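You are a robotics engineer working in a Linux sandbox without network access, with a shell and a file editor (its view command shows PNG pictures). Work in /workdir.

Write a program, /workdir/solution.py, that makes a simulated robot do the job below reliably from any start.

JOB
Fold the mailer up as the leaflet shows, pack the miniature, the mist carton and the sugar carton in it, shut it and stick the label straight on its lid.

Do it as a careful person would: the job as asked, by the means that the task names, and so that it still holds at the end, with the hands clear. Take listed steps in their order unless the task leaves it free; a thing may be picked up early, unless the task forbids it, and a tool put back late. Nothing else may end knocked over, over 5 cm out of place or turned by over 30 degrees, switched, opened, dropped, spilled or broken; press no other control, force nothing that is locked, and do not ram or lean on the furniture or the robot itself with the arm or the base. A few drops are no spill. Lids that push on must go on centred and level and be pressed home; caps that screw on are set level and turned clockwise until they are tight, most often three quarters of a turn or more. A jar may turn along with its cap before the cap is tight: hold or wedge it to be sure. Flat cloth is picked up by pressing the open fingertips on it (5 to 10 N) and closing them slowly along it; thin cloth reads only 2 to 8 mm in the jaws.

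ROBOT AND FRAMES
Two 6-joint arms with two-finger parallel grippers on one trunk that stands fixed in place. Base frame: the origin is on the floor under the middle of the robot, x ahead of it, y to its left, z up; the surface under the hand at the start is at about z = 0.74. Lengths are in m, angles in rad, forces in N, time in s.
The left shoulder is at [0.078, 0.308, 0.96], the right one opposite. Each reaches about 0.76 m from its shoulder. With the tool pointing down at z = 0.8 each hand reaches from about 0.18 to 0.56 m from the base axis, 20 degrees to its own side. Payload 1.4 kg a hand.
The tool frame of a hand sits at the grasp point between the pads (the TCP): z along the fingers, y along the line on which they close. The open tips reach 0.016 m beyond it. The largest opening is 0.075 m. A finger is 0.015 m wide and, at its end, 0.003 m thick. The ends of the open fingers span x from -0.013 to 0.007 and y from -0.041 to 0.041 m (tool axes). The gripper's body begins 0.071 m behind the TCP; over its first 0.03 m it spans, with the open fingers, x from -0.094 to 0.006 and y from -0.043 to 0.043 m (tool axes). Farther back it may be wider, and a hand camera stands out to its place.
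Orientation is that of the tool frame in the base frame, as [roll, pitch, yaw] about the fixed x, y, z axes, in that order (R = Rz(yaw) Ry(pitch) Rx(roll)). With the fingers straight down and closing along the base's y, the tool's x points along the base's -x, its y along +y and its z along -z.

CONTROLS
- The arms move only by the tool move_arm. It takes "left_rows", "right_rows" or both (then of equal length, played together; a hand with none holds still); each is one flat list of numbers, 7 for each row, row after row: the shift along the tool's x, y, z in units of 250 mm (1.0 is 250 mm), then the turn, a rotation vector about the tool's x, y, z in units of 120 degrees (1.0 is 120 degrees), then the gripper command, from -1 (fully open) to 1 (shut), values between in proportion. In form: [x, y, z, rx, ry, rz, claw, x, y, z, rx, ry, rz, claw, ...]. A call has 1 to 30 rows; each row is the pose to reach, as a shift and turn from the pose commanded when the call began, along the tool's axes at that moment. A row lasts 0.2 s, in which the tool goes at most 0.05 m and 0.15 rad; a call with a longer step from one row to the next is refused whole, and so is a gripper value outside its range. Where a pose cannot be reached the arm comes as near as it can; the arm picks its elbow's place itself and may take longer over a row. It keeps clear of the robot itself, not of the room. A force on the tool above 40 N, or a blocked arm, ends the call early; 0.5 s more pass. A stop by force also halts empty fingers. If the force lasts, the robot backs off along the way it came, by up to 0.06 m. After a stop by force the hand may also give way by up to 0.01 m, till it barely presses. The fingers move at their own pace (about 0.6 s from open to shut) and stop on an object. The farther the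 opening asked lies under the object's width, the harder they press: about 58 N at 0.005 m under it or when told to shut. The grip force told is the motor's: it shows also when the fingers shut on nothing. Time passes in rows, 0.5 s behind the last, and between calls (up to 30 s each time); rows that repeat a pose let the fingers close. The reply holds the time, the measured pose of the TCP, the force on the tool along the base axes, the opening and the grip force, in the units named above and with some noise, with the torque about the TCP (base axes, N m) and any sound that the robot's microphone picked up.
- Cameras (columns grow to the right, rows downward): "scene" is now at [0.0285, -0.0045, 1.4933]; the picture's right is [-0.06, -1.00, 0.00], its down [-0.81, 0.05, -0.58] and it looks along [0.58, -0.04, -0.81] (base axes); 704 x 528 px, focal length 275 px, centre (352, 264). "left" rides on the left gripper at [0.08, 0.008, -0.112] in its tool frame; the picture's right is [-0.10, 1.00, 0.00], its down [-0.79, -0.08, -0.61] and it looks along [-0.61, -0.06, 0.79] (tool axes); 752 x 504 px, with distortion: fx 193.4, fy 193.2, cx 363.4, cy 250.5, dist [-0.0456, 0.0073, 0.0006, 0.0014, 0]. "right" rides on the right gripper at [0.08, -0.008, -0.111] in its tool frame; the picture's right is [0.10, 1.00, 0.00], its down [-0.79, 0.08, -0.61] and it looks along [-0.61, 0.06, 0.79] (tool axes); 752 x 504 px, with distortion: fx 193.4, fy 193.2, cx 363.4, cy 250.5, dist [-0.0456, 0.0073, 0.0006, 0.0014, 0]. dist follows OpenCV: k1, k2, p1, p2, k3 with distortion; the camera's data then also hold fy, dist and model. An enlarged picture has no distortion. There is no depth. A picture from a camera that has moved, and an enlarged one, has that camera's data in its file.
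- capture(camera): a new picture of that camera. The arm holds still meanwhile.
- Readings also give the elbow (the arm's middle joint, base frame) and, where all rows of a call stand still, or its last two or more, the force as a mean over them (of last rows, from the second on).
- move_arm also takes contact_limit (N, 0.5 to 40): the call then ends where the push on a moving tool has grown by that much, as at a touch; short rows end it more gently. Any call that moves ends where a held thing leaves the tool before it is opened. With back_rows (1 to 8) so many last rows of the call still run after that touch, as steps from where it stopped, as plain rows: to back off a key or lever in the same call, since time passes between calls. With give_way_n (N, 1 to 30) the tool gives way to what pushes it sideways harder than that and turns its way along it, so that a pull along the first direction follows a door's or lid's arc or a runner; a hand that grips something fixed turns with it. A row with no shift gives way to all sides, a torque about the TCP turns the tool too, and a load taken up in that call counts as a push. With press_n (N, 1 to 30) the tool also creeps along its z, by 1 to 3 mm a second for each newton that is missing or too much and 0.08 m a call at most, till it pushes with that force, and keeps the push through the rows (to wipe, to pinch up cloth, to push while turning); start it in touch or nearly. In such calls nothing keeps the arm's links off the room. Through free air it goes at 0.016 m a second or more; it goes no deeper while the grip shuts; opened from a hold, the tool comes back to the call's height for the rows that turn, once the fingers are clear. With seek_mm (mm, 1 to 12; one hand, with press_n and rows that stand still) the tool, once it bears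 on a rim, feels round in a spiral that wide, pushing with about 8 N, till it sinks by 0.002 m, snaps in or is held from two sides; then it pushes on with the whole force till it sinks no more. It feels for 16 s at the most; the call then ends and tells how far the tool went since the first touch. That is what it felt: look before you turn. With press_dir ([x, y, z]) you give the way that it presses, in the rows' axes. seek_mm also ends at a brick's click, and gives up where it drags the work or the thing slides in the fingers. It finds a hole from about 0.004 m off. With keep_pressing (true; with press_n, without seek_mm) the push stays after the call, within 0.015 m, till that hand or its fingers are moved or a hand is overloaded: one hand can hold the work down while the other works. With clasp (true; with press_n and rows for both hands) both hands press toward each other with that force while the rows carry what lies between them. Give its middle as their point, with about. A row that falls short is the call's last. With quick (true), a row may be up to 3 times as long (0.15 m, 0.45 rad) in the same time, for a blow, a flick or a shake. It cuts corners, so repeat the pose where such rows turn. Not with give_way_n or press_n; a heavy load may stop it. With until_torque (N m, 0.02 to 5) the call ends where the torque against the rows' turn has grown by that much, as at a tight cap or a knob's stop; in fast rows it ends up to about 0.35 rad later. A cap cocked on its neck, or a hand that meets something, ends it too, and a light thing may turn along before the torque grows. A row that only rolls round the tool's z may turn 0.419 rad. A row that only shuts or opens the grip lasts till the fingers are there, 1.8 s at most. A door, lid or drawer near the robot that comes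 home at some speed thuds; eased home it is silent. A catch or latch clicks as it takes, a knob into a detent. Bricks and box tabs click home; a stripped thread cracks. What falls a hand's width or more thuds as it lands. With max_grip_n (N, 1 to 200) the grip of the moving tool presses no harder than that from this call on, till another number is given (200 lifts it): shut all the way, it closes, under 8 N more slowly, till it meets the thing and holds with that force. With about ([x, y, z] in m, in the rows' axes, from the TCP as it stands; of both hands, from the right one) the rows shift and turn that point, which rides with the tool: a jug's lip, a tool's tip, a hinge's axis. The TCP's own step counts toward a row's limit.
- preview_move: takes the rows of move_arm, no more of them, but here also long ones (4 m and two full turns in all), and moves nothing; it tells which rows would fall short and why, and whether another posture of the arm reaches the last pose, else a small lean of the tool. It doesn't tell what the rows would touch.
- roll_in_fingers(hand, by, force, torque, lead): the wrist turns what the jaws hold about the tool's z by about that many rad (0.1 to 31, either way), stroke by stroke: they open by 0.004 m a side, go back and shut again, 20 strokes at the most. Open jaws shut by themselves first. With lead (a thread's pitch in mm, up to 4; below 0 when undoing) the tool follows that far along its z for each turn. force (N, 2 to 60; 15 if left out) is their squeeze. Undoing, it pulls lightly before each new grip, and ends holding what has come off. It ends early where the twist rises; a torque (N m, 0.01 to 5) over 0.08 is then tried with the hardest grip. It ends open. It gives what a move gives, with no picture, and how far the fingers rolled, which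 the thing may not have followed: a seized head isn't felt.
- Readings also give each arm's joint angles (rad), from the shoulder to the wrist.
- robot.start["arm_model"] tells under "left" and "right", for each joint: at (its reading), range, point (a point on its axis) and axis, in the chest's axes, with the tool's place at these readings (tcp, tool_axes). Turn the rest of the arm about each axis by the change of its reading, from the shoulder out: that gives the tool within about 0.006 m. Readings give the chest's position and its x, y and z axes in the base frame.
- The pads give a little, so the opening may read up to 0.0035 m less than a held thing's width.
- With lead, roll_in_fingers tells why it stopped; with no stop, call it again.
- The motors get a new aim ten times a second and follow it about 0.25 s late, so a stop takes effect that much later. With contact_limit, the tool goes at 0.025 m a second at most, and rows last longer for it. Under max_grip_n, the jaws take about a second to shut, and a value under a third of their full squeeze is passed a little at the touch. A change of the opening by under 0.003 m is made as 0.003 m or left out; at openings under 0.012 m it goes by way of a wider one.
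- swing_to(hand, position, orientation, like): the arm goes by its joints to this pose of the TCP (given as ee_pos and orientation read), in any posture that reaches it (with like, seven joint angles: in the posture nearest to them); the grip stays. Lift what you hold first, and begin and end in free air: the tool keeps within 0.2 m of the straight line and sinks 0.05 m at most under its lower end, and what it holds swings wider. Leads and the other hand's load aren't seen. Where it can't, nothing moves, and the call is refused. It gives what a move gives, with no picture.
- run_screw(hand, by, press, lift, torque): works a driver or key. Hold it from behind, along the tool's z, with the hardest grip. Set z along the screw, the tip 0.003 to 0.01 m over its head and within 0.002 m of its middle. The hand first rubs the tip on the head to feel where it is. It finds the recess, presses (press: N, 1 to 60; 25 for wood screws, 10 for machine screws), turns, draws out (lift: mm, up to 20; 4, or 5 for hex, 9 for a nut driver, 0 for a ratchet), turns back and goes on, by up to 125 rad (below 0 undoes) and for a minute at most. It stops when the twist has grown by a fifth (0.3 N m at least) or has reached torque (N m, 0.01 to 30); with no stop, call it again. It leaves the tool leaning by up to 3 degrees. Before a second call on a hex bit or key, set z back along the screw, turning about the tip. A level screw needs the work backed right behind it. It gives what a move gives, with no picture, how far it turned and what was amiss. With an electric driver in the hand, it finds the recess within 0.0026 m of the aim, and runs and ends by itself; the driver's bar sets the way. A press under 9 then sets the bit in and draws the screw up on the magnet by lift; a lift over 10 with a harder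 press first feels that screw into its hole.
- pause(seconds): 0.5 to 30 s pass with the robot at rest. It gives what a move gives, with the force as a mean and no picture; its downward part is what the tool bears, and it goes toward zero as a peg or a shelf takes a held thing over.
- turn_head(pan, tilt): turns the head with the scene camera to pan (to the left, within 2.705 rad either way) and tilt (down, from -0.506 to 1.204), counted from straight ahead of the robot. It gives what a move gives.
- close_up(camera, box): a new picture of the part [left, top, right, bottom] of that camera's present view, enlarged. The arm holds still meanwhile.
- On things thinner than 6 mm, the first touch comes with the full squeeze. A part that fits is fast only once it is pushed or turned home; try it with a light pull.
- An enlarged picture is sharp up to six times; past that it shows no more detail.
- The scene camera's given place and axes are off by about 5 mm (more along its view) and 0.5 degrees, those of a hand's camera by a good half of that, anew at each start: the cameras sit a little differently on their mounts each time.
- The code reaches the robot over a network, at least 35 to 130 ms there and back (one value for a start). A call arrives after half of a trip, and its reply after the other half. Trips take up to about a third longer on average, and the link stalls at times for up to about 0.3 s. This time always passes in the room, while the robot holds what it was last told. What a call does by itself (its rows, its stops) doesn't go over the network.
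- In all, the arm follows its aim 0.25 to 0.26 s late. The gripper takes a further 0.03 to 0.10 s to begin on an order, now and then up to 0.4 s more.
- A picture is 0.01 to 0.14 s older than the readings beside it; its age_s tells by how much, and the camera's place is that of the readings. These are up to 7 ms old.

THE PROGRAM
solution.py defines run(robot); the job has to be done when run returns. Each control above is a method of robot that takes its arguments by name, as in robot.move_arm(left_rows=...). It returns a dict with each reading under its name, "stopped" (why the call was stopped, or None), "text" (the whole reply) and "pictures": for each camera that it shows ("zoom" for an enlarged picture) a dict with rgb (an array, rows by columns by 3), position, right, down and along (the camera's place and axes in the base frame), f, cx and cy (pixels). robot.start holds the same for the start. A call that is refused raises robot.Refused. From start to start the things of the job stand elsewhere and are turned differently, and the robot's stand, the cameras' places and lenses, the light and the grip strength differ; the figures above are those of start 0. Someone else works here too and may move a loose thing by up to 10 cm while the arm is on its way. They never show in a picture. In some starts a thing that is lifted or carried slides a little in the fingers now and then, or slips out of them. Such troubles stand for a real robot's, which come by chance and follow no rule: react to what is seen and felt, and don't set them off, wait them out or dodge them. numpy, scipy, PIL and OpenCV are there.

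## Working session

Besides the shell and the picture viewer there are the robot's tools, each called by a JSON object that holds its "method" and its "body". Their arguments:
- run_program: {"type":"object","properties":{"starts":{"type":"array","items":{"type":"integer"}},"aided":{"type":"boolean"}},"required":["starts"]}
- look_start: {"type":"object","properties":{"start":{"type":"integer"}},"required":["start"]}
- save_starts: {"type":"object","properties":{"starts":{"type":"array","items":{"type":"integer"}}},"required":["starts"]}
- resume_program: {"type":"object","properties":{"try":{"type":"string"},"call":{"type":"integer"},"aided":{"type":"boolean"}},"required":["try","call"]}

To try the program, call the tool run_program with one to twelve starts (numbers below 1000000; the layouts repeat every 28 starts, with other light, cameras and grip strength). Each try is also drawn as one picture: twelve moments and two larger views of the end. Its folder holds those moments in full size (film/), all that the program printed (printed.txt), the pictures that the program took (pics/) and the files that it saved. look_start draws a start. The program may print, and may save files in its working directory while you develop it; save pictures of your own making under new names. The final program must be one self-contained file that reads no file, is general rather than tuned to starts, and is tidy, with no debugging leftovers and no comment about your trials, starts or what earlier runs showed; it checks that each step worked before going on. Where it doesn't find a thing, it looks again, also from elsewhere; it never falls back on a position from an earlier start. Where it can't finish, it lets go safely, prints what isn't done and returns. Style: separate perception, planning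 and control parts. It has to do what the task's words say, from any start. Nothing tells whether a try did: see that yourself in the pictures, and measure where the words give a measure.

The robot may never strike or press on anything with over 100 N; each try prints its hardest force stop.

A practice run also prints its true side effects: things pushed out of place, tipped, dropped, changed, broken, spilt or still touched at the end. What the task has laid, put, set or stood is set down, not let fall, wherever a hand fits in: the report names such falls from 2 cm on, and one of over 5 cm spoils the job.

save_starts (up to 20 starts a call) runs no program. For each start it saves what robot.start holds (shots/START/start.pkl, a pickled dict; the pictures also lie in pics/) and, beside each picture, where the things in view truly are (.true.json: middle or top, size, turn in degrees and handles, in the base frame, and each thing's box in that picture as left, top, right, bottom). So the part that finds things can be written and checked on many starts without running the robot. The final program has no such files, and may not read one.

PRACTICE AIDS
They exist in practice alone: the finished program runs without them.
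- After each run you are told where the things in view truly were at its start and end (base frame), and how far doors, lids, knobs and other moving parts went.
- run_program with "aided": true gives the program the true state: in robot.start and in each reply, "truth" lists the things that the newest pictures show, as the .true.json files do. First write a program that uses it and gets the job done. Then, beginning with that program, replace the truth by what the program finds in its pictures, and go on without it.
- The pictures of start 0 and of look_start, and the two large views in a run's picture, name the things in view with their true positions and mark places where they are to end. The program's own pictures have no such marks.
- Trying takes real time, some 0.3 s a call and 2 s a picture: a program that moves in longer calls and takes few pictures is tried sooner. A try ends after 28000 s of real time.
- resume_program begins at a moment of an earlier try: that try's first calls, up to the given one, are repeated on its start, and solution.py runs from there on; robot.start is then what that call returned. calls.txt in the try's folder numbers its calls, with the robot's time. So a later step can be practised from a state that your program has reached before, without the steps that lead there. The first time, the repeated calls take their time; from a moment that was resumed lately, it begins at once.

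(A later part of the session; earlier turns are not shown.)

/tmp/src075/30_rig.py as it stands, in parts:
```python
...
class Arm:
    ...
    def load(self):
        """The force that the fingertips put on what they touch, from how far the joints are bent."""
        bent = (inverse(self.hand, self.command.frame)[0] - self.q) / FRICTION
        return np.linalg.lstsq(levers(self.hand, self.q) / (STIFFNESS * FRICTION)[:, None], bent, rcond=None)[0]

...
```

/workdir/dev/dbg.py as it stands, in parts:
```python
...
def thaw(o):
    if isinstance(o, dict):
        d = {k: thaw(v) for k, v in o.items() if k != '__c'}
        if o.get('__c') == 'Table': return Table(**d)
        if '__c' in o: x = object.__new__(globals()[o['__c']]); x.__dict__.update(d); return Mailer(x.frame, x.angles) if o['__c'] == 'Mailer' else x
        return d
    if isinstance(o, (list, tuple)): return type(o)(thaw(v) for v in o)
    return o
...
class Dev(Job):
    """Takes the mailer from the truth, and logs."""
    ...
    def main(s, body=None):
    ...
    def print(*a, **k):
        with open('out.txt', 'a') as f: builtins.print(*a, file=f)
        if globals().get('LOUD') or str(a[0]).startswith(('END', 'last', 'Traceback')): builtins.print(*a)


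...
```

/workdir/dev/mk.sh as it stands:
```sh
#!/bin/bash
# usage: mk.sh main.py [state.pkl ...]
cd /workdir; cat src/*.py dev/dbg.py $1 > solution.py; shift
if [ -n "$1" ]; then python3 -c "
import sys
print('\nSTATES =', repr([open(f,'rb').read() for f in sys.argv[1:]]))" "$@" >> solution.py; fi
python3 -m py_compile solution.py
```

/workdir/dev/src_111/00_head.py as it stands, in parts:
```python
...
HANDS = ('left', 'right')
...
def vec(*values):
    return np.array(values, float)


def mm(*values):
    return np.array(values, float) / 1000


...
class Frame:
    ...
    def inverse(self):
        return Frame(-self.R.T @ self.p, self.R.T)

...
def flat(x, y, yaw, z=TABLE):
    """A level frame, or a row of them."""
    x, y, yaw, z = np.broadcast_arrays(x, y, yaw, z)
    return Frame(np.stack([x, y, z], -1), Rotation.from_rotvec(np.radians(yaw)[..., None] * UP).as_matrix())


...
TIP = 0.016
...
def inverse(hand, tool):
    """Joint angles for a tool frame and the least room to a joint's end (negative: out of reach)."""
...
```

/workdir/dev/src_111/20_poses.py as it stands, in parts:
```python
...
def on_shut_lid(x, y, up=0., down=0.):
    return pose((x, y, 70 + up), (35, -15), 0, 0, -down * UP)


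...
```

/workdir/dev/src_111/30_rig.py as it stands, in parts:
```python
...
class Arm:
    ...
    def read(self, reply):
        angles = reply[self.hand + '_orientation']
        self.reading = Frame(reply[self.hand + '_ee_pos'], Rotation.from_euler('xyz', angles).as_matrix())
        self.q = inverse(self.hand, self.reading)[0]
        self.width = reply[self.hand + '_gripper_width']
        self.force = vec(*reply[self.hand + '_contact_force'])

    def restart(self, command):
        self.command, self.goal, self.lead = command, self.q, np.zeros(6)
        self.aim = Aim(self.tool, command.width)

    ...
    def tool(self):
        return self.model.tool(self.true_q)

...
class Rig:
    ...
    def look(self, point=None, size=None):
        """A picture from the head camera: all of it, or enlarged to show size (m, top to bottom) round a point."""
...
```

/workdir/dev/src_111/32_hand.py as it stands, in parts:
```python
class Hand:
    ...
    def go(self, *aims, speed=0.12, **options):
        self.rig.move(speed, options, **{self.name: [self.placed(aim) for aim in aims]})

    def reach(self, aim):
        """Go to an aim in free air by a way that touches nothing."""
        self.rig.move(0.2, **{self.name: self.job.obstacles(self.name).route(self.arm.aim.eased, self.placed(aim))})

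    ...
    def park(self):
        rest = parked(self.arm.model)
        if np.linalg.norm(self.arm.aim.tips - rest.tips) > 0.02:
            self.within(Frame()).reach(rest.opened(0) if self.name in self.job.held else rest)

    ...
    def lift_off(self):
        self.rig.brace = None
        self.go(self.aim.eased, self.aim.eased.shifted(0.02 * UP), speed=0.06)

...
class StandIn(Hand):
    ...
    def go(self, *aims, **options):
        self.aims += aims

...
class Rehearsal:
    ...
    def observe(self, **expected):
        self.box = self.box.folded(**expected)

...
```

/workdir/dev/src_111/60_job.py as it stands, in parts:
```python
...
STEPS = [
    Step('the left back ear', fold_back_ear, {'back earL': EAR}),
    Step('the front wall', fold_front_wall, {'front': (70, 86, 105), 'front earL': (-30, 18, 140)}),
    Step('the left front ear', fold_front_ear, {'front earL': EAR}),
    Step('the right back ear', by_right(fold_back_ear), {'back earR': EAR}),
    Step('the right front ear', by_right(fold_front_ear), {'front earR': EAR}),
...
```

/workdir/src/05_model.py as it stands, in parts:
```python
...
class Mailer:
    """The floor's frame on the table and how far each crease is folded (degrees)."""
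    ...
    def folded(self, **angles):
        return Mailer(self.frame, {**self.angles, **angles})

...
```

```bash
cd /workdir && diff runs/109_start409/solution.py runs/110_start409/solution.py | grep -c '^[<>]'; diff runs/109_start409/solution.py runs/110_start409/solution.py | grep -v "inside_side\|roll_side\|on_lid" | cut -c1-170; ls -la --time-style=full-iso runs/109_start409/solution.py runs/110_start409/solution.py; python3 - <<'E'
import pickle,glob
for r in ('109_start409','110_start409','111_start444','111_start445'):
    Lg=[e for g in sorted(glob.glob(f'/workdir/runs/{r}/log0*.pkl'))[-2:] for e in pickle.load(open(g,'rb')) if e['step']==14]
    for e in Lg: print(r,e['n'],{k:(v.get('now'),v['centre'][2]) for k,v in e['T'].items() if k in ('lid','tuck flap','label','mailer','sugar carton')},e['T'].get('label',{}).get('foot_top_z'))
E
```

```text
81
780a781,791
> def uneven(view, box, front, back):
>     """The share of a strip across the mailer's top (mm from its middle) that is not like plain card."""
>     light = view.sample(view.light, view.project(box.frame(lattice(mm(-66, front, 69), mm(66, back, 69), 0.001))))
>     return np.mean(np.abs(np.log(light / np.median(light))) > 0.22)
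> 
> 
> def front_shows(view, box):
>     """Whether the front wall's cut edge is in sight, which the flap would hide if it were outside."""
>     return uneven(view, box, -53, -40) > 0.15
> 
> 
782,784c793
<     """Whether the mailer's top is plain card all over."""
<     light = view.sample(view.light, view.project(box.frame(lattice(mm(-70, -34, 69), mm(70, 36, 69), 0.002))))
<     return np.mean(np.abs(np.log(light / np.median(light))) > 0.22) < 0.01
---
>     return front_shows(view, box) and uneven(view, box, -41, 36) < 0.01
949,951c958,960
<     """One fingertip low on the rolled inner wall, the other clear of the outer one."""
<     return pose((83, 6, z), (-6, 20), 90, 32, out * OUT - down * UP, -OUT)
---
>     """One fingertip low on the rolled inner wall, the other clear of the outer one. Its outward push may slant to the front."""
>     return pose((83, 6, z), (-6, 20), 90, 32, out * (OUT - slant * BACK) - down * UP, -OUT)
986c995
<     """The rear fingertip on the lid."""
---
>     """The rear fingertip pushes squarely on the lid, while the front one holds the flap back."""
988c997
<     return pose(place, (12, lean), 0, width, back * BACK - force * UP, BACK)
---
>     return pose(place, (12, lean), 0, width, back * BACK - force * vec(0, cos(lid), sin(lid)), BACK)
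1871,1872c1880,1883
<     """Roll the inner wall over the ears, push its foot out and draw it down. Gives whether its tab has clicked."""
---
>     """Roll the inner wall over the ears, push its foot out and draw it down. Gives whether its tab has clicked.
> 
>     The push slants away from where the mailer is held, so as not to turn it."""
1875c1886
---
1879d1889
<     hand.job.box = hand.job.box.folded(**{panel + hand.side: 90 for panel in ('outer', 'top', 'inner')})
1881c1891
---
1883c1893
---
1886,1887d1895
<         if force > 15:
<             hand.job.observe()
1891a1900
>     hand.job.observe(**{panel + hand.side: 90 for panel in ('outer', 'top', 'inner')})
1925c1934
---
1944c1953
---
2030,2032c2039,2046
<     hand.job.note('astride', hand)
---
>     for force in (6, 9, 12):
>         hand.job.note('astride', hand)
>         if hand.lag[2] > -0.003:
>             break
>     else:
>         raise Trouble('the lid does not go down')
2040,2049c2054,2057
<     """Push the lid home, once more if the fingertip slides off its place."""
<     for _ in range(2):
<         hand.job.note('home', hand)
<         home = np.linalg.norm(hand.lag) < 0.012
<         hand.lift_off()
<         if home:
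<             break
---
>     hand.job.note('home', hand)
>     hand.lift_off()
2319,2320c2327,2335
<         expected = job.box
<         if lid_is_down(job.observe(**self.usual), job.box):
---
>         """A lid that has been tucked in but stands ajar is pressed again."""
>         expected, hand = job.box, job.hands[1]
>         view = job.observe(**self.usual)
>         if expected.shut and front_shows(view, job.box) and not lid_is_down(view, job.box):
>             press_lid(hand)
>             hand.park()
>             view = job.observe()
>         if lid_is_down(view, job.box):
-rw-r--r-- 1 agent agent 132186 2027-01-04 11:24:51.476122002 +0000 runs/109_start409/solution.py
-rw-r--r-- 1 agent agent 132956 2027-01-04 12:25:03.870358257 +0000 runs/110_start409/solution.py
109_start409 1240 {'mailer': (None, 0.741), 'sugar carton': (None, 0.788), 'label': (None, 0.848), 'lid': (91.5, 0.806), 'tuck flap': (88.1, 0.774)} [0.831, 0.866]
109_start409 1260 {'mailer': (None, 0.741), 'sugar carton': (None, 0.788), 'label': (None, 0.809), 'lid': (91.5, 0.806), 'tuck flap': (88.1, 0.774)} [0.808, 0.811]
109_start409 1275 {'mailer': (None, 0.741), 'sugar carton': (None, 0.788), 'label': (None, 0.808), 'lid': (91.5, 0.806), 'tuck flap': (88.1, 0.774)} [0.807, 0.81]
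109_start409 1278 {'mailer': (None, 0.741), 'sugar carton': (None, 0.788), 'label': (None, 0.808)} [0.807, 0.81]
110_start409 1186 {'mailer': (None, 0.741), 'sugar carton': (None, 0.788), 'label': (None, 0.851), 'lid': (91.5, 0.806), 'tuck flap': (88.1, 0.774)} [0.833, 0.868]
110_start409 1206 {'mailer': (None, 0.741), 'sugar carton': (None, 0.788), 'label': (None, 0.809), 'lid': (91.5, 0.806), 'tuck flap': (88.1, 0.774)} [0.807, 0.81]
110_start409 1221 {'mailer': (None, 0.741), 'sugar carton': (None, 0.788), 'label': (None, 0.808), 'lid': (91.5, 0.806), 'tuck flap': (88.1, 0.774)} [0.807, 0.81]
110_start409 1224 {'mailer': (None, 0.741), 'sugar carton': (None, 0.788), 'label': (None, 0.808)} [0.807, 0.81]
111_start444 1066 {'mailer': (None, 0.742), 'sugar carton': (None, 0.788), 'label': (None, 0.851), 'lid': (91.5, 0.806), 'tuck flap': (88.1, 0.774)} [0.833, 0.868]
111_start444 1086 {'mailer': (None, 0.741), 'sugar carton': (None, 0.788), 'label': (None, 0.809), 'lid': (91.5, 0.806), 'tuck flap': (88.1, 0.774)} [0.808, 0.81]
111_start444 1101 {'mailer': (None, 0.741), 'sugar carton': (None, 0.788), 'label': (None, 0.808), 'lid': (91.5, 0.806), 'tuck flap': (88.1, 0.774)} [0.806, 0.81]
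111_start444 1105 {'mailer': (None, 0.741), 'sugar carton': (None, 0.788), 'label': (None, 0.808)} [0.806, 0.81]
111_start445 1109 {'mailer': (None, 0.741), 'sugar carton': (None, 0.788), 'label': (None, 0.85), 'lid': (91.5, 0.806), 'tuck flap': (88.1, 0.774)} [0.832, 0.867]
111_start445 1127 {'mailer': (None, 0.741), 'sugar carton': (None, 0.788), 'label': (None, 0.808), 'lid': (91.5, 0.806), 'tuck flap': (88.1, 0.774)} [0.806, 0.81]
111_start445 1142 {'mailer': (None, 0.741), 'sugar carton': (None, 0.788), 'label': (None, 0.808), 'lid': (91.5, 0.806), 'tuck flap': (88.1, 0.774)} [0.806, 0.81]
111_start445 1145 {'mailer': (None, 0.741), 'sugar carton': (None, 0.788), 'label': (None, 0.808)} [0.806, 0.81]
```

```bash
cd /workdir; cat > dev/lbhead.py <<'E'

def setup(robot):
    st = pickle.loads(ST)
    j = Dev(robot); old = thaw(st['rig'])
    for h in HANDS:
        a = j.rig.arms[h]; a.model = old['arms'][h].model; a.restart(a.command)
    j.__dict__.update({k: v for k, v in thaw(st['job']).items() if k in ('table', 'tint', 'label', 'skew', 'tilt')})
    j.rig.eye_error = old['eye_error']; j.rig.look(); j.verbose = False
    box = Mailer(flat(.416, -.059, -84))
    for s in STEPS: box = box.folded(**s.usual)
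    j.box = box; j.observe()
    return j
def where(j):
    j.look(j.box.frame(mm(0, 0, 69)), 0.3); T = j.rig.robot.truth; t = T.get('label') or T.get('mailer')
    return t and (t['name'], t['centre'], t['yaw'], t['tilt'])
E
python3 - <<'E'
st=open('/workdir/runs/113_start521/state67.pkl','rb').read()
open('/workdir/dev/lbhead.py','a').write('ST = '+repr(st)+'\n')
E
cat > /tmp/body.py <<'E'
def run(robot):
    j = setup(robot); helper = j.L
    def tip(): return (j.box.frame.inverse()(helper.arm.tool(vec(0, 0, TIP))) * 1000).round(1)
    def body():
        helper.reach(on_shut_lid(0, 20, 40)); print('start', where(j))
        dab = (14, 0), (5, 0), (0, 0), (0, 4), (0, 4), (4, 0), (14, 0)
        for x in (0, 15, -15):
            for touch in dab:
                helper.go(on_shut_lid(x, 20, *touch), speed=0.06); print(x, touch, tip(), helper.arm.force, where(j))
        for y in (20, -2, -24):
            helper.go(*(on_shut_lid(x, y, *touch) for x in (0, 15, -15) for touch in dab), speed=0.06); print('chain', y, tip(), where(j))
        helper.lift_off(); helper.park()
    j.main(body)
E
cat dev/lbhead.py /tmp/body.py > dev/lb.py; sh dev/mk.sh dev/lb.py
```

```text
(no output)
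```

{"method": "resume_program", "body": {"try": "112_start521", "call": 1515, "aided": true}}

```text
start 521: the program ran to its end; ended at 1822 s after 89 calls; force stops 0; side effects: none; picture: runs/115_start521/film.png
truly, at the start (base frame, m): mailer middle [0.29, -0.065, 0.741], turned -95.0 degrees; miniature middle [0.416, 0.206, 0.75], turned -114.0 degrees; mailer inside top [0.294, -0.065, 0.743], turned -95.0 degrees; mist carton middle [0.286, 0.259, 0.748], turned -9.0 degrees; sugar carton middle [0.22, 0.12, 0.748], turned 94.0 degrees; label middle [0.299, -0.44, 0.815], turned -81.0 degrees; mailer right back ear middle [0.359, -0.181, 0.741], turned to 0.0 degrees (shut 90.0, open 0.0); mailer right lid wing middle [0.438, -0.184, 0.741], turned to 0.0 degrees (shut 90.0, open 0.0); mailer right outer wall middle [0.279, -0.191, 0.741], turned to -0.0 degrees (shut 90.0, open 0.0); mailer right wall top middle [0.276, -0.228, 0.741], turned to -0.0 degrees (shut 90.0, open 0.0); mailer back wall middle [0.37, -0.072, 0.741], turned to -0.0 degrees (shut 90.0, open 0.0); mailer right inner wall middle [0.273, -0.264, 0.741], turned to -0.0 degrees (shut 90.0, open 0.0); mailer lid middle [0.448, -0.078, 0.741], turned to -0.0 degrees (shut 90.0, open 0.0); mailer left outer wall middle [0.301, 0.062, 0.741], turned to -0.0 degrees (shut 90.0, open 0.0); mailer left wall top middle [0.304, 0.099, 0.741], turned to -0.0 degrees (shut 90.0, open 0.0); mailer left front ear middle [0.222, 0.052, 0.741], turned to -0.0 degrees (shut 90.0, open 0.0)
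truly, at the end (base frame, m): mailer middle [0.416, -0.059, 0.741], turned -84.0 degrees; label middle [0.414, -0.064, 0.808], turned -84.0 degrees; label feeder middle [0.348, -0.432, 0.777], turned -81.0 degrees
truly, parts that move: mailer right back ear turns from 90 (shut) to 0 (open) degrees: 0 at the start, 0 to 0 on the way, 0 at the end; mailer right lid wing turns from 90 (shut) to 0 (open) degrees: 0 at the start, 0 to 100.5 on the way, 100.5 at the end; mailer right outer wall turns from 90 (shut) to 0 (open) degrees: -0 at the start, -0 to 89.6 on the way, 89.6 at the end; mailer right wall top turns from 90 (shut) to 0 (open) degrees: -0 at the start, -0 to 82.8 on the way, 82.8 at the end; mailer back wall turns from 90 (shut) to 0 (open) degrees: -0 at the start, -0 to 91.2 on the way, 91.1 at the end; mailer right inner wall turns from 90 (shut) to 0 (open) degrees: -0 at the start, -0 to 96.5 on the way, 96.5 at the end; mailer lid turns from 90 (shut) to 0 (open) degrees: -0 at the start, -0 to 91.5 on the way, 91.5 at the end; mailer left outer wall turns from 90 (shut) to 0 (open) degrees: -0 at the start, -0 to 89.6 on the way, 89.6 at the end
last state 89 t 1821.5
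```

```bash
cd /workdir; cp dev/sol_112.py solution.py; cut -c1-170 runs/115_start521/out.txt
```

```text
 2 obs moved 2,-9,1
start ('label', [0.414, -0.064, 0.809], -84.0, 3)
0 (14, 0) [-0.2 17.5 81.8] [-0.9 -0.3  0.2] ('label', [0.414, -0.064, 0.809], -84.0, 3)
0 (5, 0) [ 0.1 18.1 73.5] [ 1.4 -0.5  2.7] ('label', [0.414, -0.064, 0.809], -84.0, 3)
0 (0, 0) [ 0.2 17.7 72.6] [0.2 0.7 3.8] ('label', [0.414, -0.064, 0.809], -84.0, 3)
0 (0, 4) [-0.2 17.4 71.6] [2.2 1.4 9.1] ('label', [0.414, -0.064, 0.809], -84.0, 3)
0 (0, 4) [-0.2 17.4 71.7] [1.7 1.  8.8] ('label', [0.414, -0.064, 0.809], -84.0, 3)
0 (4, 0) [-0.  17.7 73.1] [-0.3  0.3  1. ] ('label', [0.414, -0.064, 0.809], -84.0, 3)
0 (14, 0) [-0.5 17.8 80.4] [-0.1  1.4 -1.4] ('label', [0.414, -0.064, 0.809], -84.0, 3)
15 (14, 0) [-16.1  18.4  80.8] [ 2.3 -1.9 -0.4] ('label', [0.414, -0.064, 0.809], -84.0, 3)
15 (5, 0) [-15.3  19.8  75.1] [-0.9  1.2  0.4] ('label', [0.414, -0.064, 0.809], -84.0, 3)
15 (0, 0) [-15.5  18.9  71.9] [0.3 0.9 2.7] ('label', [0.414, -0.064, 0.809], -84.0, 3)
15 (0, 4) [-15.1  18.3  71. ] [1.9 0.6 6.6] ('label', [0.414, -0.064, 0.809], -84.0, 3)
15 (0, 4) [-15.2  18.2  70.9] [0.7 0.7 9.1] ('label', [0.414, -0.064, 0.809], -84.0, 3)
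15 (4, 0) [-15.6  17.3  72.7] [-1.4  0.8 -0.6] ('label', [0.414, -0.064, 0.809], -84.0, 3)
15 (14, 0) [-16.9  17.7  79.5] [-0.5  0.3 -0.7] ('label', [0.414, -0.064, 0.809], -84.0, 3)
-15 (14, 0) [13.3 18.1 78.9] [-3.9  1.6  0.1] ('label', [0.414, -0.064, 0.809], -84.0, 3)
-15 (5, 0) [15.5 19.3 73.8] [0.5 1.5 3.4] ('label', [0.414, -0.064, 0.809], -84.0, 3)
-15 (0, 0) [15.5 19.2 73.3] [1.4 1.1 5.5] ('label', [0.414, -0.064, 0.809], -84.0, 3)
-15 (0, 4) [15.2 19.2 72. ] [-0.9  1.6  8.2] ('label', [0.414, -0.064, 0.809], -84.0, 3)
-15 (0, 4) [15.2 19.2 72.1] [-0.3  1.3  7.1] ('label', [0.414, -0.064, 0.809], -84.0, 3)
-15 (4, 0) [14.8 19.6 73.8] [ 1.5 -0.1  0. ] ('label', [0.414, -0.064, 0.809], -84.0, 3)
-15 (14, 0) [12.6 17.6 78.7] [ 0.3  0.5 -0.3] ('label', [0.414, -0.064, 0.809], -84.0, 3)
chain 20 [13.4 18.9 79.2] ('label', [0.414, -0.064, 0.809], -84.0, 3)
chain -2 [12.6 -4.1 77.7] ('label', [0.414, -0.064, 0.809], -84.0, 3)
chain -24 [ 12.7 -26.   76.9] ('label', [0.414, -0.064, 0.808], -84.0, 3)
last state 89 t 1821.5
```

```bash
cd /workdir && wc -l src/* && cmp solution.py dev/sol_112.py && grep -n "def " src/42_cartons.py
```

```text
   239 src/00_head.py
   172 src/05_model.py
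   153 src/10_see.py
   105 src/12_things.py
   142 src/14_mailer.py
   221 src/20_poses.py
   310 src/22_plan.py
   229 src/30_rig.py
   162 src/32_hand.py
   381 src/40_fold.py
   178 src/42_cartons.py
   371 src/60_job.py
  2663 total
15:    def __init__(self, name, source, lean):
20:def drag_carton(job, name):
43:def take_carton(job, name):
78:def set_down(hand, size, lean, base, room):
90:def put_down(job, frame):
100:def put_aside(job, name, zones, open_mailer):
113:def lay_in(hand, size, lean, base):
132:def label_stroke(tilt, skew):
139:def take_label(job):
156:def lay_label(hand, helper):
158:    def laying(angle, width=0., back=0.):
```

```bash
cd /workdir && sed -n 125,178p src/42_cartons.py; grep -n "label" src/60_job.py | head -60
```

```text
LABEL_FLAT = 0.00055  # the most that the jaws read when the label lies flat between them, m
LABEL_OUT = 54.5      # how far the held label stands out from the fingertips, mm
LABEL_TWIST = 1.8     # how far it looks turned in the jaws when it will lie straight, degrees


def label_stroke(tilt, skew):
    """In the label's frame: down before its free end, under it, up, shut, and away along the line on which it peels."""
    return [at_label(y, z, tilt, width, skew) for y, z, width in (
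        (-40, 20, 30), (-37, -8.4, 30), (-26, -8.4, 30), (-24.5, 0, 20), (-20.3, 7, 10), (-18.5, 9, 4), (-18, 9.5, 0),
        (-5, 43, 0), (-20, 70, 0))]


def take_label(job):
    if not job.seek_label():
        raise Trouble('the label is not in sight')
    job.table.feeder = feeder_under(job.label)
    hand, stroke = job.hands[1].within(job.label), label_stroke(job.tilt, job.skew)
    hand.reach(stroke[0].shifted(0.025 * UP))
    hand.go(*stroke[:2], speed=0.1)
    hand.settle()
    hand.go(*stroke[2:4], speed=0.03)
    for _ in range(3):
        hand.go(*stroke[4:6], speed=0.03, max_grip_n=200)
        hand.go(*[stroke[6]] * 3, max_grip_n=7)
        if hand.arm.width < LABEL_FLAT:
            break
    hand.go(*stroke[7:], speed=0.03)


def lay_label(hand, helper):
    """Touch the lid with the label's far end, lay it down from there, hold it with the other hand and press it all over."""
    def laying(angle, width=0., back=0.):
        return at_label(36 - LABEL_OUT * cos(angle) - back, 69.5 + LABEL_OUT * sin(angle), 62, width, hand.job.skew).carried(straighten)

    straighten = Frame()
    hand.hover(laying(28).shifted(0.03 * UP))
    offset = hand.job.label_offset(Frame(mm(0, 36, 99.5), rx(-28)) @ Frame(mm(0, -33, 0)))
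    if offset and (abs(offset.yaw - LABEL_TWIST) > 2 or abs(offset.p[0]) > 0.008):
        straighten = Frame(offset.p * (1, 0, 0), rz(offset.yaw - LABEL_TWIST)).inverse()
    hand.go(laying(28).shifted(0.012 * UP), speed=0.05)
    hand.settle()
    hand.go(*map(laying, (28, 20, 12, 7)), speed=0.03)
    hand.job.held.clear()
    helper.reach(on_shut_lid(60, 22, 40))
    helper.go(on_shut_lid(0, 14, 15))
    helper.go(on_shut_lid(0, 13), on_shut_lid(0, 13, 0, 5), speed=0.04)
    hand.go(laying(7, 10), laying(6, 10, 25), speed=0.03)
    hand.go(laying(6, 10, 25).shifted(mm(60, 0, 50)))
    hand.park()
    dab = (14, 0), (5, 0), (0, 0), (0, 4), (0, 4), (4, 0), (14, 0)
    helper.go(*(on_shut_lid(x, y, *touch) for y, x in product((20, -2, -24), (0, 15, -15)) for touch in dab), speed=0.06)
    helper.lift_off()
65:        """A label that was laid but is not on the lid has stuck to a finger, and is laid again."""
66:        if not job.held and job.laid != 'label':
67:            take_label(job)
70:        job.laid = 'label'
73:        offset = label_offset(job.observe(), job.box.frame @ Frame(mm(0, 0, 69)))
74:        job.note(f'label {offset and (offset.p.round(4), offset.yaw)}')
97:    Labelling('the label', by_right(lay_label), {})]
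114:        self.box = self.table = self.label = self.tint = self.laid = None
168:    def label_offset(self, expected):
169:        """How the held label lies in the frame, counted from the mailer's, where it should be."""
170:        offset = label_offset(self.look(self.box.frame(expected.p), 0.25), self.box.frame @ expected)
171:        self.note(f'held label {offset and (offset.p.round(4), offset.yaw)}')
172:        if offset is None and find_label(self.look(self.label.p, 0.22)):
174:            raise Trouble('the label has stayed on its feeder')
178:        """Turn the head that way and find the blank, the label and the table; gives whether they are in sight."""
191:        if not self.seek_label():
193:        self.table = find_table(view, blank, feeder_under(self.label))
200:            raise Trouble('the blank or the label is not in sight')
208:            0.5, *(ease(self.models['right'], aim, self.label, None) for aim in label_stroke(*way))))
264:    def seek_label(self):
265:        """Find the label on its feeder; gives whether it is there."""
267:            label = find_label(view)
268:            if label:
269:                self.label = find_label(self.look(label.p, 0.22)) or label
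```

```bash
cd /workdir && cat src/32_hand.py
```

```text
class Hand:
    """One hand at work. It takes the right hand's poses in the mailer's frame, or its own in a given frame."""

    def __init__(self, job, name, frame=None):
        self.job, self.name, self.frame, self.rig, self.arm = job, name, frame, job.rig, job.rig.arms[name]

    def within(self, frame):
        return Hand(self.job, self.name, frame)

    def placed(self, aim):
        return aim.carried(self.frame) if self.frame else aim.of(self.name).carried(self.job.box.frame)

    @property
    def side(self):
        """The letter that ends the names of the panels on its side."""
        return self.name[0].upper()

    @property
    def aim(self):
        if self.frame:
            return self.arm.aim.carried(self.frame.inverse())
        return self.arm.aim.carried(self.job.box.frame.inverse()).of(self.name)

    @property
    def clicks(self):
        return self.rig.clicks

    @property
    def lag(self):
        return self.arm.lag

    @property
    def empty(self):
        """Whether the jaws have shut on nothing."""
        return self.arm.width < CARD / 4

    def holds(self, width):
        """Whether the jaws have stopped on a thing of that width (mm)."""
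        return abs(1000 * self.arm.width - width + 1) < 5

    def go(self, *aims, speed=0.12, **options):
        self.rig.move(speed, options, **{self.name: [self.placed(aim) for aim in aims]})

    def reach(self, aim):
        """Go to an aim in free air by a way that touches nothing."""
        self.rig.move(0.2, **{self.name: self.job.obstacles(self.name).route(self.arm.aim.eased, self.placed(aim))})

    def follow(self, aims, most, speed=0.05):
        """Go from aim to aim against what resists, pushing along the way by up to most (N) harder than planned."""
        extra, last = 0., self.arm.aim
        for aim in map(self.placed, aims):
            way, last = unit(aim.tips - last.tips), aim
            for _ in range(3):
                self.rig.move(speed, **{self.name: [aim.pushing(aim.push + extra * way)]})
                extra = np.clip(extra + 0.8 * self.arm.lacking @ way, -1., most)
                self.job.trace(self, extra, way)  # DEV
                if self.arm.lag @ way < 0.005 or extra == most:
                    break

    def feel(self, touch):
        """Touch the table, and correct the arm's model for the height that the fingertip finds."""
        self.go(touch.shifted(0.005 * UP))
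        self.go(touch.pushing(-4 * UP), speed=0.03)
        self.job.note(f'felt {self.arm.lag[2] * 1000:.1f}')
        self.arm.shift(np.clip(self.arm.lag[2], -0.004, 0.004))
        self.go(touch.shifted(0.003 * UP), speed=0.04)

    def settle(self):
        self.rig.settle(self.name)

    def wait(self, seconds):
        self.rig.take(self.rig.robot.pause(seconds=seconds))

    def park(self):
        rest = parked(self.arm.model)
        if np.linalg.norm(self.arm.aim.tips - rest.tips) > 0.02:
            self.within(Frame()).reach(rest.opened(0) if self.name in self.job.held else rest)

    def hover(self, aim):
        """Reach an aim just short of the mailer, and make sure that it is still there."""
        for _ in range(3):
            self.reach(aim)
            self.job.observe()
            if np.linalg.norm(self.aim.tips - aim.tips) < 0.008:
                return
        raise Trouble('the mailer does not stay in its place')

    def press(self, touch, force):
        """Hold the mailer down."""
        self.hover(touch.shifted(0.02 * UP))
        self.go(touch.shifted(0.008 * UP), touch, touch.pushing(-force * UP), speed=0.04)
        self.rig.brace = self.name

    def lift_off(self):
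        self.rig.brace = None
        self.go(self.aim.eased, self.aim.eased.shifted(0.02 * UP), speed=0.06)

    def withdraw(self):
        """Loosen the jaws and draw them up and back, if they are near a thing."""
        obstacles = self.job.obstacles(self.name)
        loose = self.aim.eased.opened(1000 * min(OPEN, max(self.aim.width, self.arm.width + 0.014)))
        if obstacles.clearance(loose) < 0.015 or obstacles.things.query(loose.tips)[0] < 0.08:
            self.go(loose, speed=0.06, max_grip_n=200)
            self.go(*obstacles.raised(loose, unit(UP - loose.frame.R[:, 2]), max(loose.tips[2] - TABLE + 0.05, 0.1)), speed=0.06)


class StandIn(Hand):
    """Notes the aims that a motion asks of a hand instead of taking them."""

    def __init__(self, job, name):
        self.job, self.name, self.rig, self.aims = job, name, self, []

    @property
    def aim(self):
        return self.aims[-1]

    @property
    def clicks(self):
        return len(self.aims)

    def holds(self, width):
        return True

    def go(self, *aims, **options):
        self.aims += aims

    def follow(self, aims, most, speed=None):
        self.aims += aims

    def idle(self, *arguments):
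        """Nothing to note."""

    reach = hover = feel = go
    lag, empty = np.zeros(3), False
    settle = wait = park = idle


class Rehearsal:
    """Goes through a step's motions without the robot to find the room that they take."""

    def __init__(self, job, step, box):
        self.box, self.skew, self.held = box, job.skew, {}
        hands = [StandIn(self, hand) for hand in HANDS]
        step.motions(*hands)
        aims = {hand.name: [aim.of(hand.name) for aim in hand.aims] for hand in hands}
        self.demands = Demands(aims, box, isinstance(step, Packing), job.models, job.table)

    def observe(self, **expected):
        self.box = self.box.folded(**expected)

    def back_angle(self):
        return self.box.angles['back']

    def lies_flat(self, panel):
        return False

    def label_offset(self, expected):
        return None
    def note(self, *a, **k): pass  # DEV
    def keep(self, *a, **k): pass  # DEV
```

```bash
cd /workdir && sed -n 55,176p src/60_job.py; grep -n "def on_shut_lid" -A8 src/20_poses.py src/40_fold.py; grep -n "def at_label" -A8 src/*.py; grep -n "def label_offset" -A32 src/12_things.py src/10_see.py
```

```text
            view = job.observe()
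        if lid_is_down(view, job.box):
            return True
        job.box = expected
        job.observe(['lid'], lid=15, flap=65, wingL=100, wingR=100)
        return False


class Labelling(Step):
    def do(self, job):
        """A label that was laid but is not on the lid has stuck to a finger, and is laid again."""
        if not job.held and job.laid != 'label':
            take_label(job)
        job.held['right'] = Block(Frame(vec(0, 0, TIP)), mm(66, 4, LABEL_OUT))
        self.motions(*job.hands)
        job.laid = 'label'

    def done(self, job):
        offset = label_offset(job.observe(), job.box.frame @ Frame(mm(0, 0, 69)))
        job.note(f'label {offset and (offset.p.round(4), offset.yaw)}')
        return offset is not None and abs(offset.yaw) < 10


def by_right(motions):
    return lambda left, right: motions(right, left)


EAR, SQUARE = (72, 92, 112), (75, 90, 105)
STEPS = [
    Step('the left back ear', fold_back_ear, {'back earL': EAR}),
    Step('the front wall', fold_front_wall, {'front': (70, 86, 105), 'front earL': (-30, 18, 140)}),
    Step('the left front ear', fold_front_ear, {'front earL': EAR}),
    Step('the right back ear', by_right(fold_back_ear), {'back earR': EAR}),
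    Step('the right front ear', by_right(fold_front_ear), {'front earR': EAR}),
    Step('the back and left walls', fold_first_side, {'outerL': SQUARE, 'lid': (-60, -25, 20)},
         ['front', 'back', 'front earL', 'back earL', 'topL', 'innerL']),
    Step('the right wall', by_right(fold_second_side), {'outerR': SQUARE}, ['front earR', 'back earR', 'topR', 'innerR']),
    *map(Packing, CARTONS),
    Step('the left wing', fold_wing, {'wingL': (85, 100, 125)}),
    Step('the right wing', by_right(fold_wing), {'wingR': (85, 100, 125)}),
    Step('the tuck flap', by_right(fold_flap), {'flap': (38, 55, 110)}),
    Shutting('shutting the lid', by_right(shut_lid), {}, ['lid', 'flap', 'wingL', 'wingR']),
    Labelling('the label', by_right(lay_label), {})]

HEAD_POSES = [(0., 1.1), (-0.25, 1.05), (0.2, 0.95)]   # pan and tilt
# From where a hand's camera looks at the blank: place (ahead, outward, up), lean to the side, lean ahead, roll.
STATIONS = [((0, 80, 160), 0, 0, 0), ((30, 60, 130), 10, 0, -70), ((40, 130, 120), 40, 10, -20), ((-40, 140, 110), 45, 30, 50),
            ((-40, 30, 130), 5, 30, 0), ((-20, -20, 130), 20, 10, 70), ((20, -30, 130), 0, 5, 100), ((-20, 110, 120), -15, -10, 40),
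            ((-50, 90, 110), 0, 0, -80)]
# From where it searches the table: ahead, outward (m), lean ahead.
LOOKOUTS = [(0.33, 0.4, 10), (0.42, 0.25, 25), (0.32, 0.17, 0), (0.42, 0.05, 25)]


class Job:
    """What is known of the things on the table, and the way through the steps."""

    def __init__(self, robot):
        self.rig = Rig(robot)
        self.hands = [Hand(self, hand) for hand in HANDS]
        self.box = self.table = self.label = self.tint = self.laid = None
        self.recognised = False
        self.tilt = self.skew = 0.
        self.cartons, self.held, self.packed = {}, {}, []
        self.undone = [step.name for step in STEPS]

    @property
    def models(self):
        return {hand: arm.model for hand, arm in self.rig.arms.items()}

    def obstacles(self, hand, without=None, carrying=True, mailer=None):
        points = (mailer or [self.box.points]) + [carton.points for name, carton in self.cartons.items() if name != without]
        other = np.vstack(self.rig.arms[HANDS[hand == 'left']].parts)
        cargo = self.held[hand].points if carrying and hand in self.held else np.zeros((0, 3))
        return Obstacles(self.models[hand], self.table, np.vstack(points), other, cargo)

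    def look(self, point, size):
        view = self.rig.look(point, size)
        view.balance(self.tint)
        return view

    def evidence(self, size):
        arms = [part for arm in self.rig.arms.values() for part in arm.parts]
        return Evidence(self.look(self.box.frame(mm(0, 50, 40)), size), self.table, arms)

    def observe(self, doubts=(), **expected):
        """Look where the mailer is and how it is folded, farther round if it is not as expected; gives the picture."""
        self.box = self.box.folded(**expected)
        for again in (True, True, False):
            evidence = self.evidence(0.46)
            seen = see_mailer(evidence, self.box, doubts)
            mismatch = evidence.mismatch(seen)
            if again and mismatch > 0.1:
                self.box = search_mailer(self.evidence(0.8), self.box)
            elif again and np.linalg.norm(seen.frame.p - self.box.frame.p) > 0.025:
                self.box = Mailer(seen.frame, self.box.angles)
            else:
                self.box, self.recognised = seen, mismatch < 0.15
                return evidence.view

    def back_angle(self):
        """How far the back wall is up, told by the lid on it, which is either straight or bent back."""
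        evidence, known = self.evidence(0.46), {'front': 90, 'flap': 0, 'lid': -25 if self.box.angles['lid'] < -12 else 0}
        seen = max((fit_mailer(evidence, self.box.folded(back=angle, **known), ['back'], 16) for angle in (0, 40, 90)), key=evidence.score)
        self.note(f"back {seen.angles['back']:.0f}")
        if abs(seen.angles['back'] - self.box.angles['back']) > 8:
            self.box = seen
        return seen.angles['back']

    def lies_flat(self, panel):
        """Whether the picture clearly shows a panel lying that should stand upright."""
        evidence = self.evidence(0.46)
        return evidence.score(self.box.folded(**{panel: 0})) > evidence.score(self.box.folded(**{panel: 85})) + 1000

    def label_offset(self, expected):
        """How the held label lies in the frame, counted from the mailer's, where it should be."""
        offset = label_offset(self.look(self.box.frame(expected.p), 0.25), self.box.frame @ expected)
        self.note(f'held label {offset and (offset.p.round(4), offset.yaw)}')
        if offset is None and find_label(self.look(self.label.p, 0.22)):
            self.held.clear()
            raise Trouble('the label has stayed on its feeder')
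        return offset

src/20_poses.py:209:def on_shut_lid(x, y, up=0., down=0.):
src/20_poses.py-210-    return pose((x, y, 70 + up), (35, -15), 0, 0, -down * UP)
src/20_poses.py-211-
src/20_poses.py-212-
src/20_poses.py-213-def touches(box, stretched):
src/20_poses.py-214-    """Ways in which a hand can press on the mailer to drag it: on flat card or on the shut lid. A stretched hand leans more."""
src/20_poses.py-215-    if box.shut:
src/20_poses.py-216-        spots, cameras, leans = [(72, 0, 70)], (-40, 0, 40), (25, 40)
src/20_poses.py-217-    else:
src/20_poses.py:204:def at_label(y, z, tilt, width, skew):
src/20_poses.py-205-    """The lower fingertip of the right hand, which comes from the label's free end."""
src/20_poses.py-206-    return pose(vec(0, y, z) + width / 2 * vec(0, cos(tilt), sin(tilt)), (skew, 0), 180, width).tilted(tilt)
src/20_poses.py-207-
src/20_poses.py-208-
src/20_poses.py-209-def on_shut_lid(x, y, up=0., down=0.):
src/20_poses.py-210-    return pose((x, y, 70 + up), (35, -15), 0, 0, -down * UP)
src/20_poses.py-211-
src/20_poses.py-212-
```

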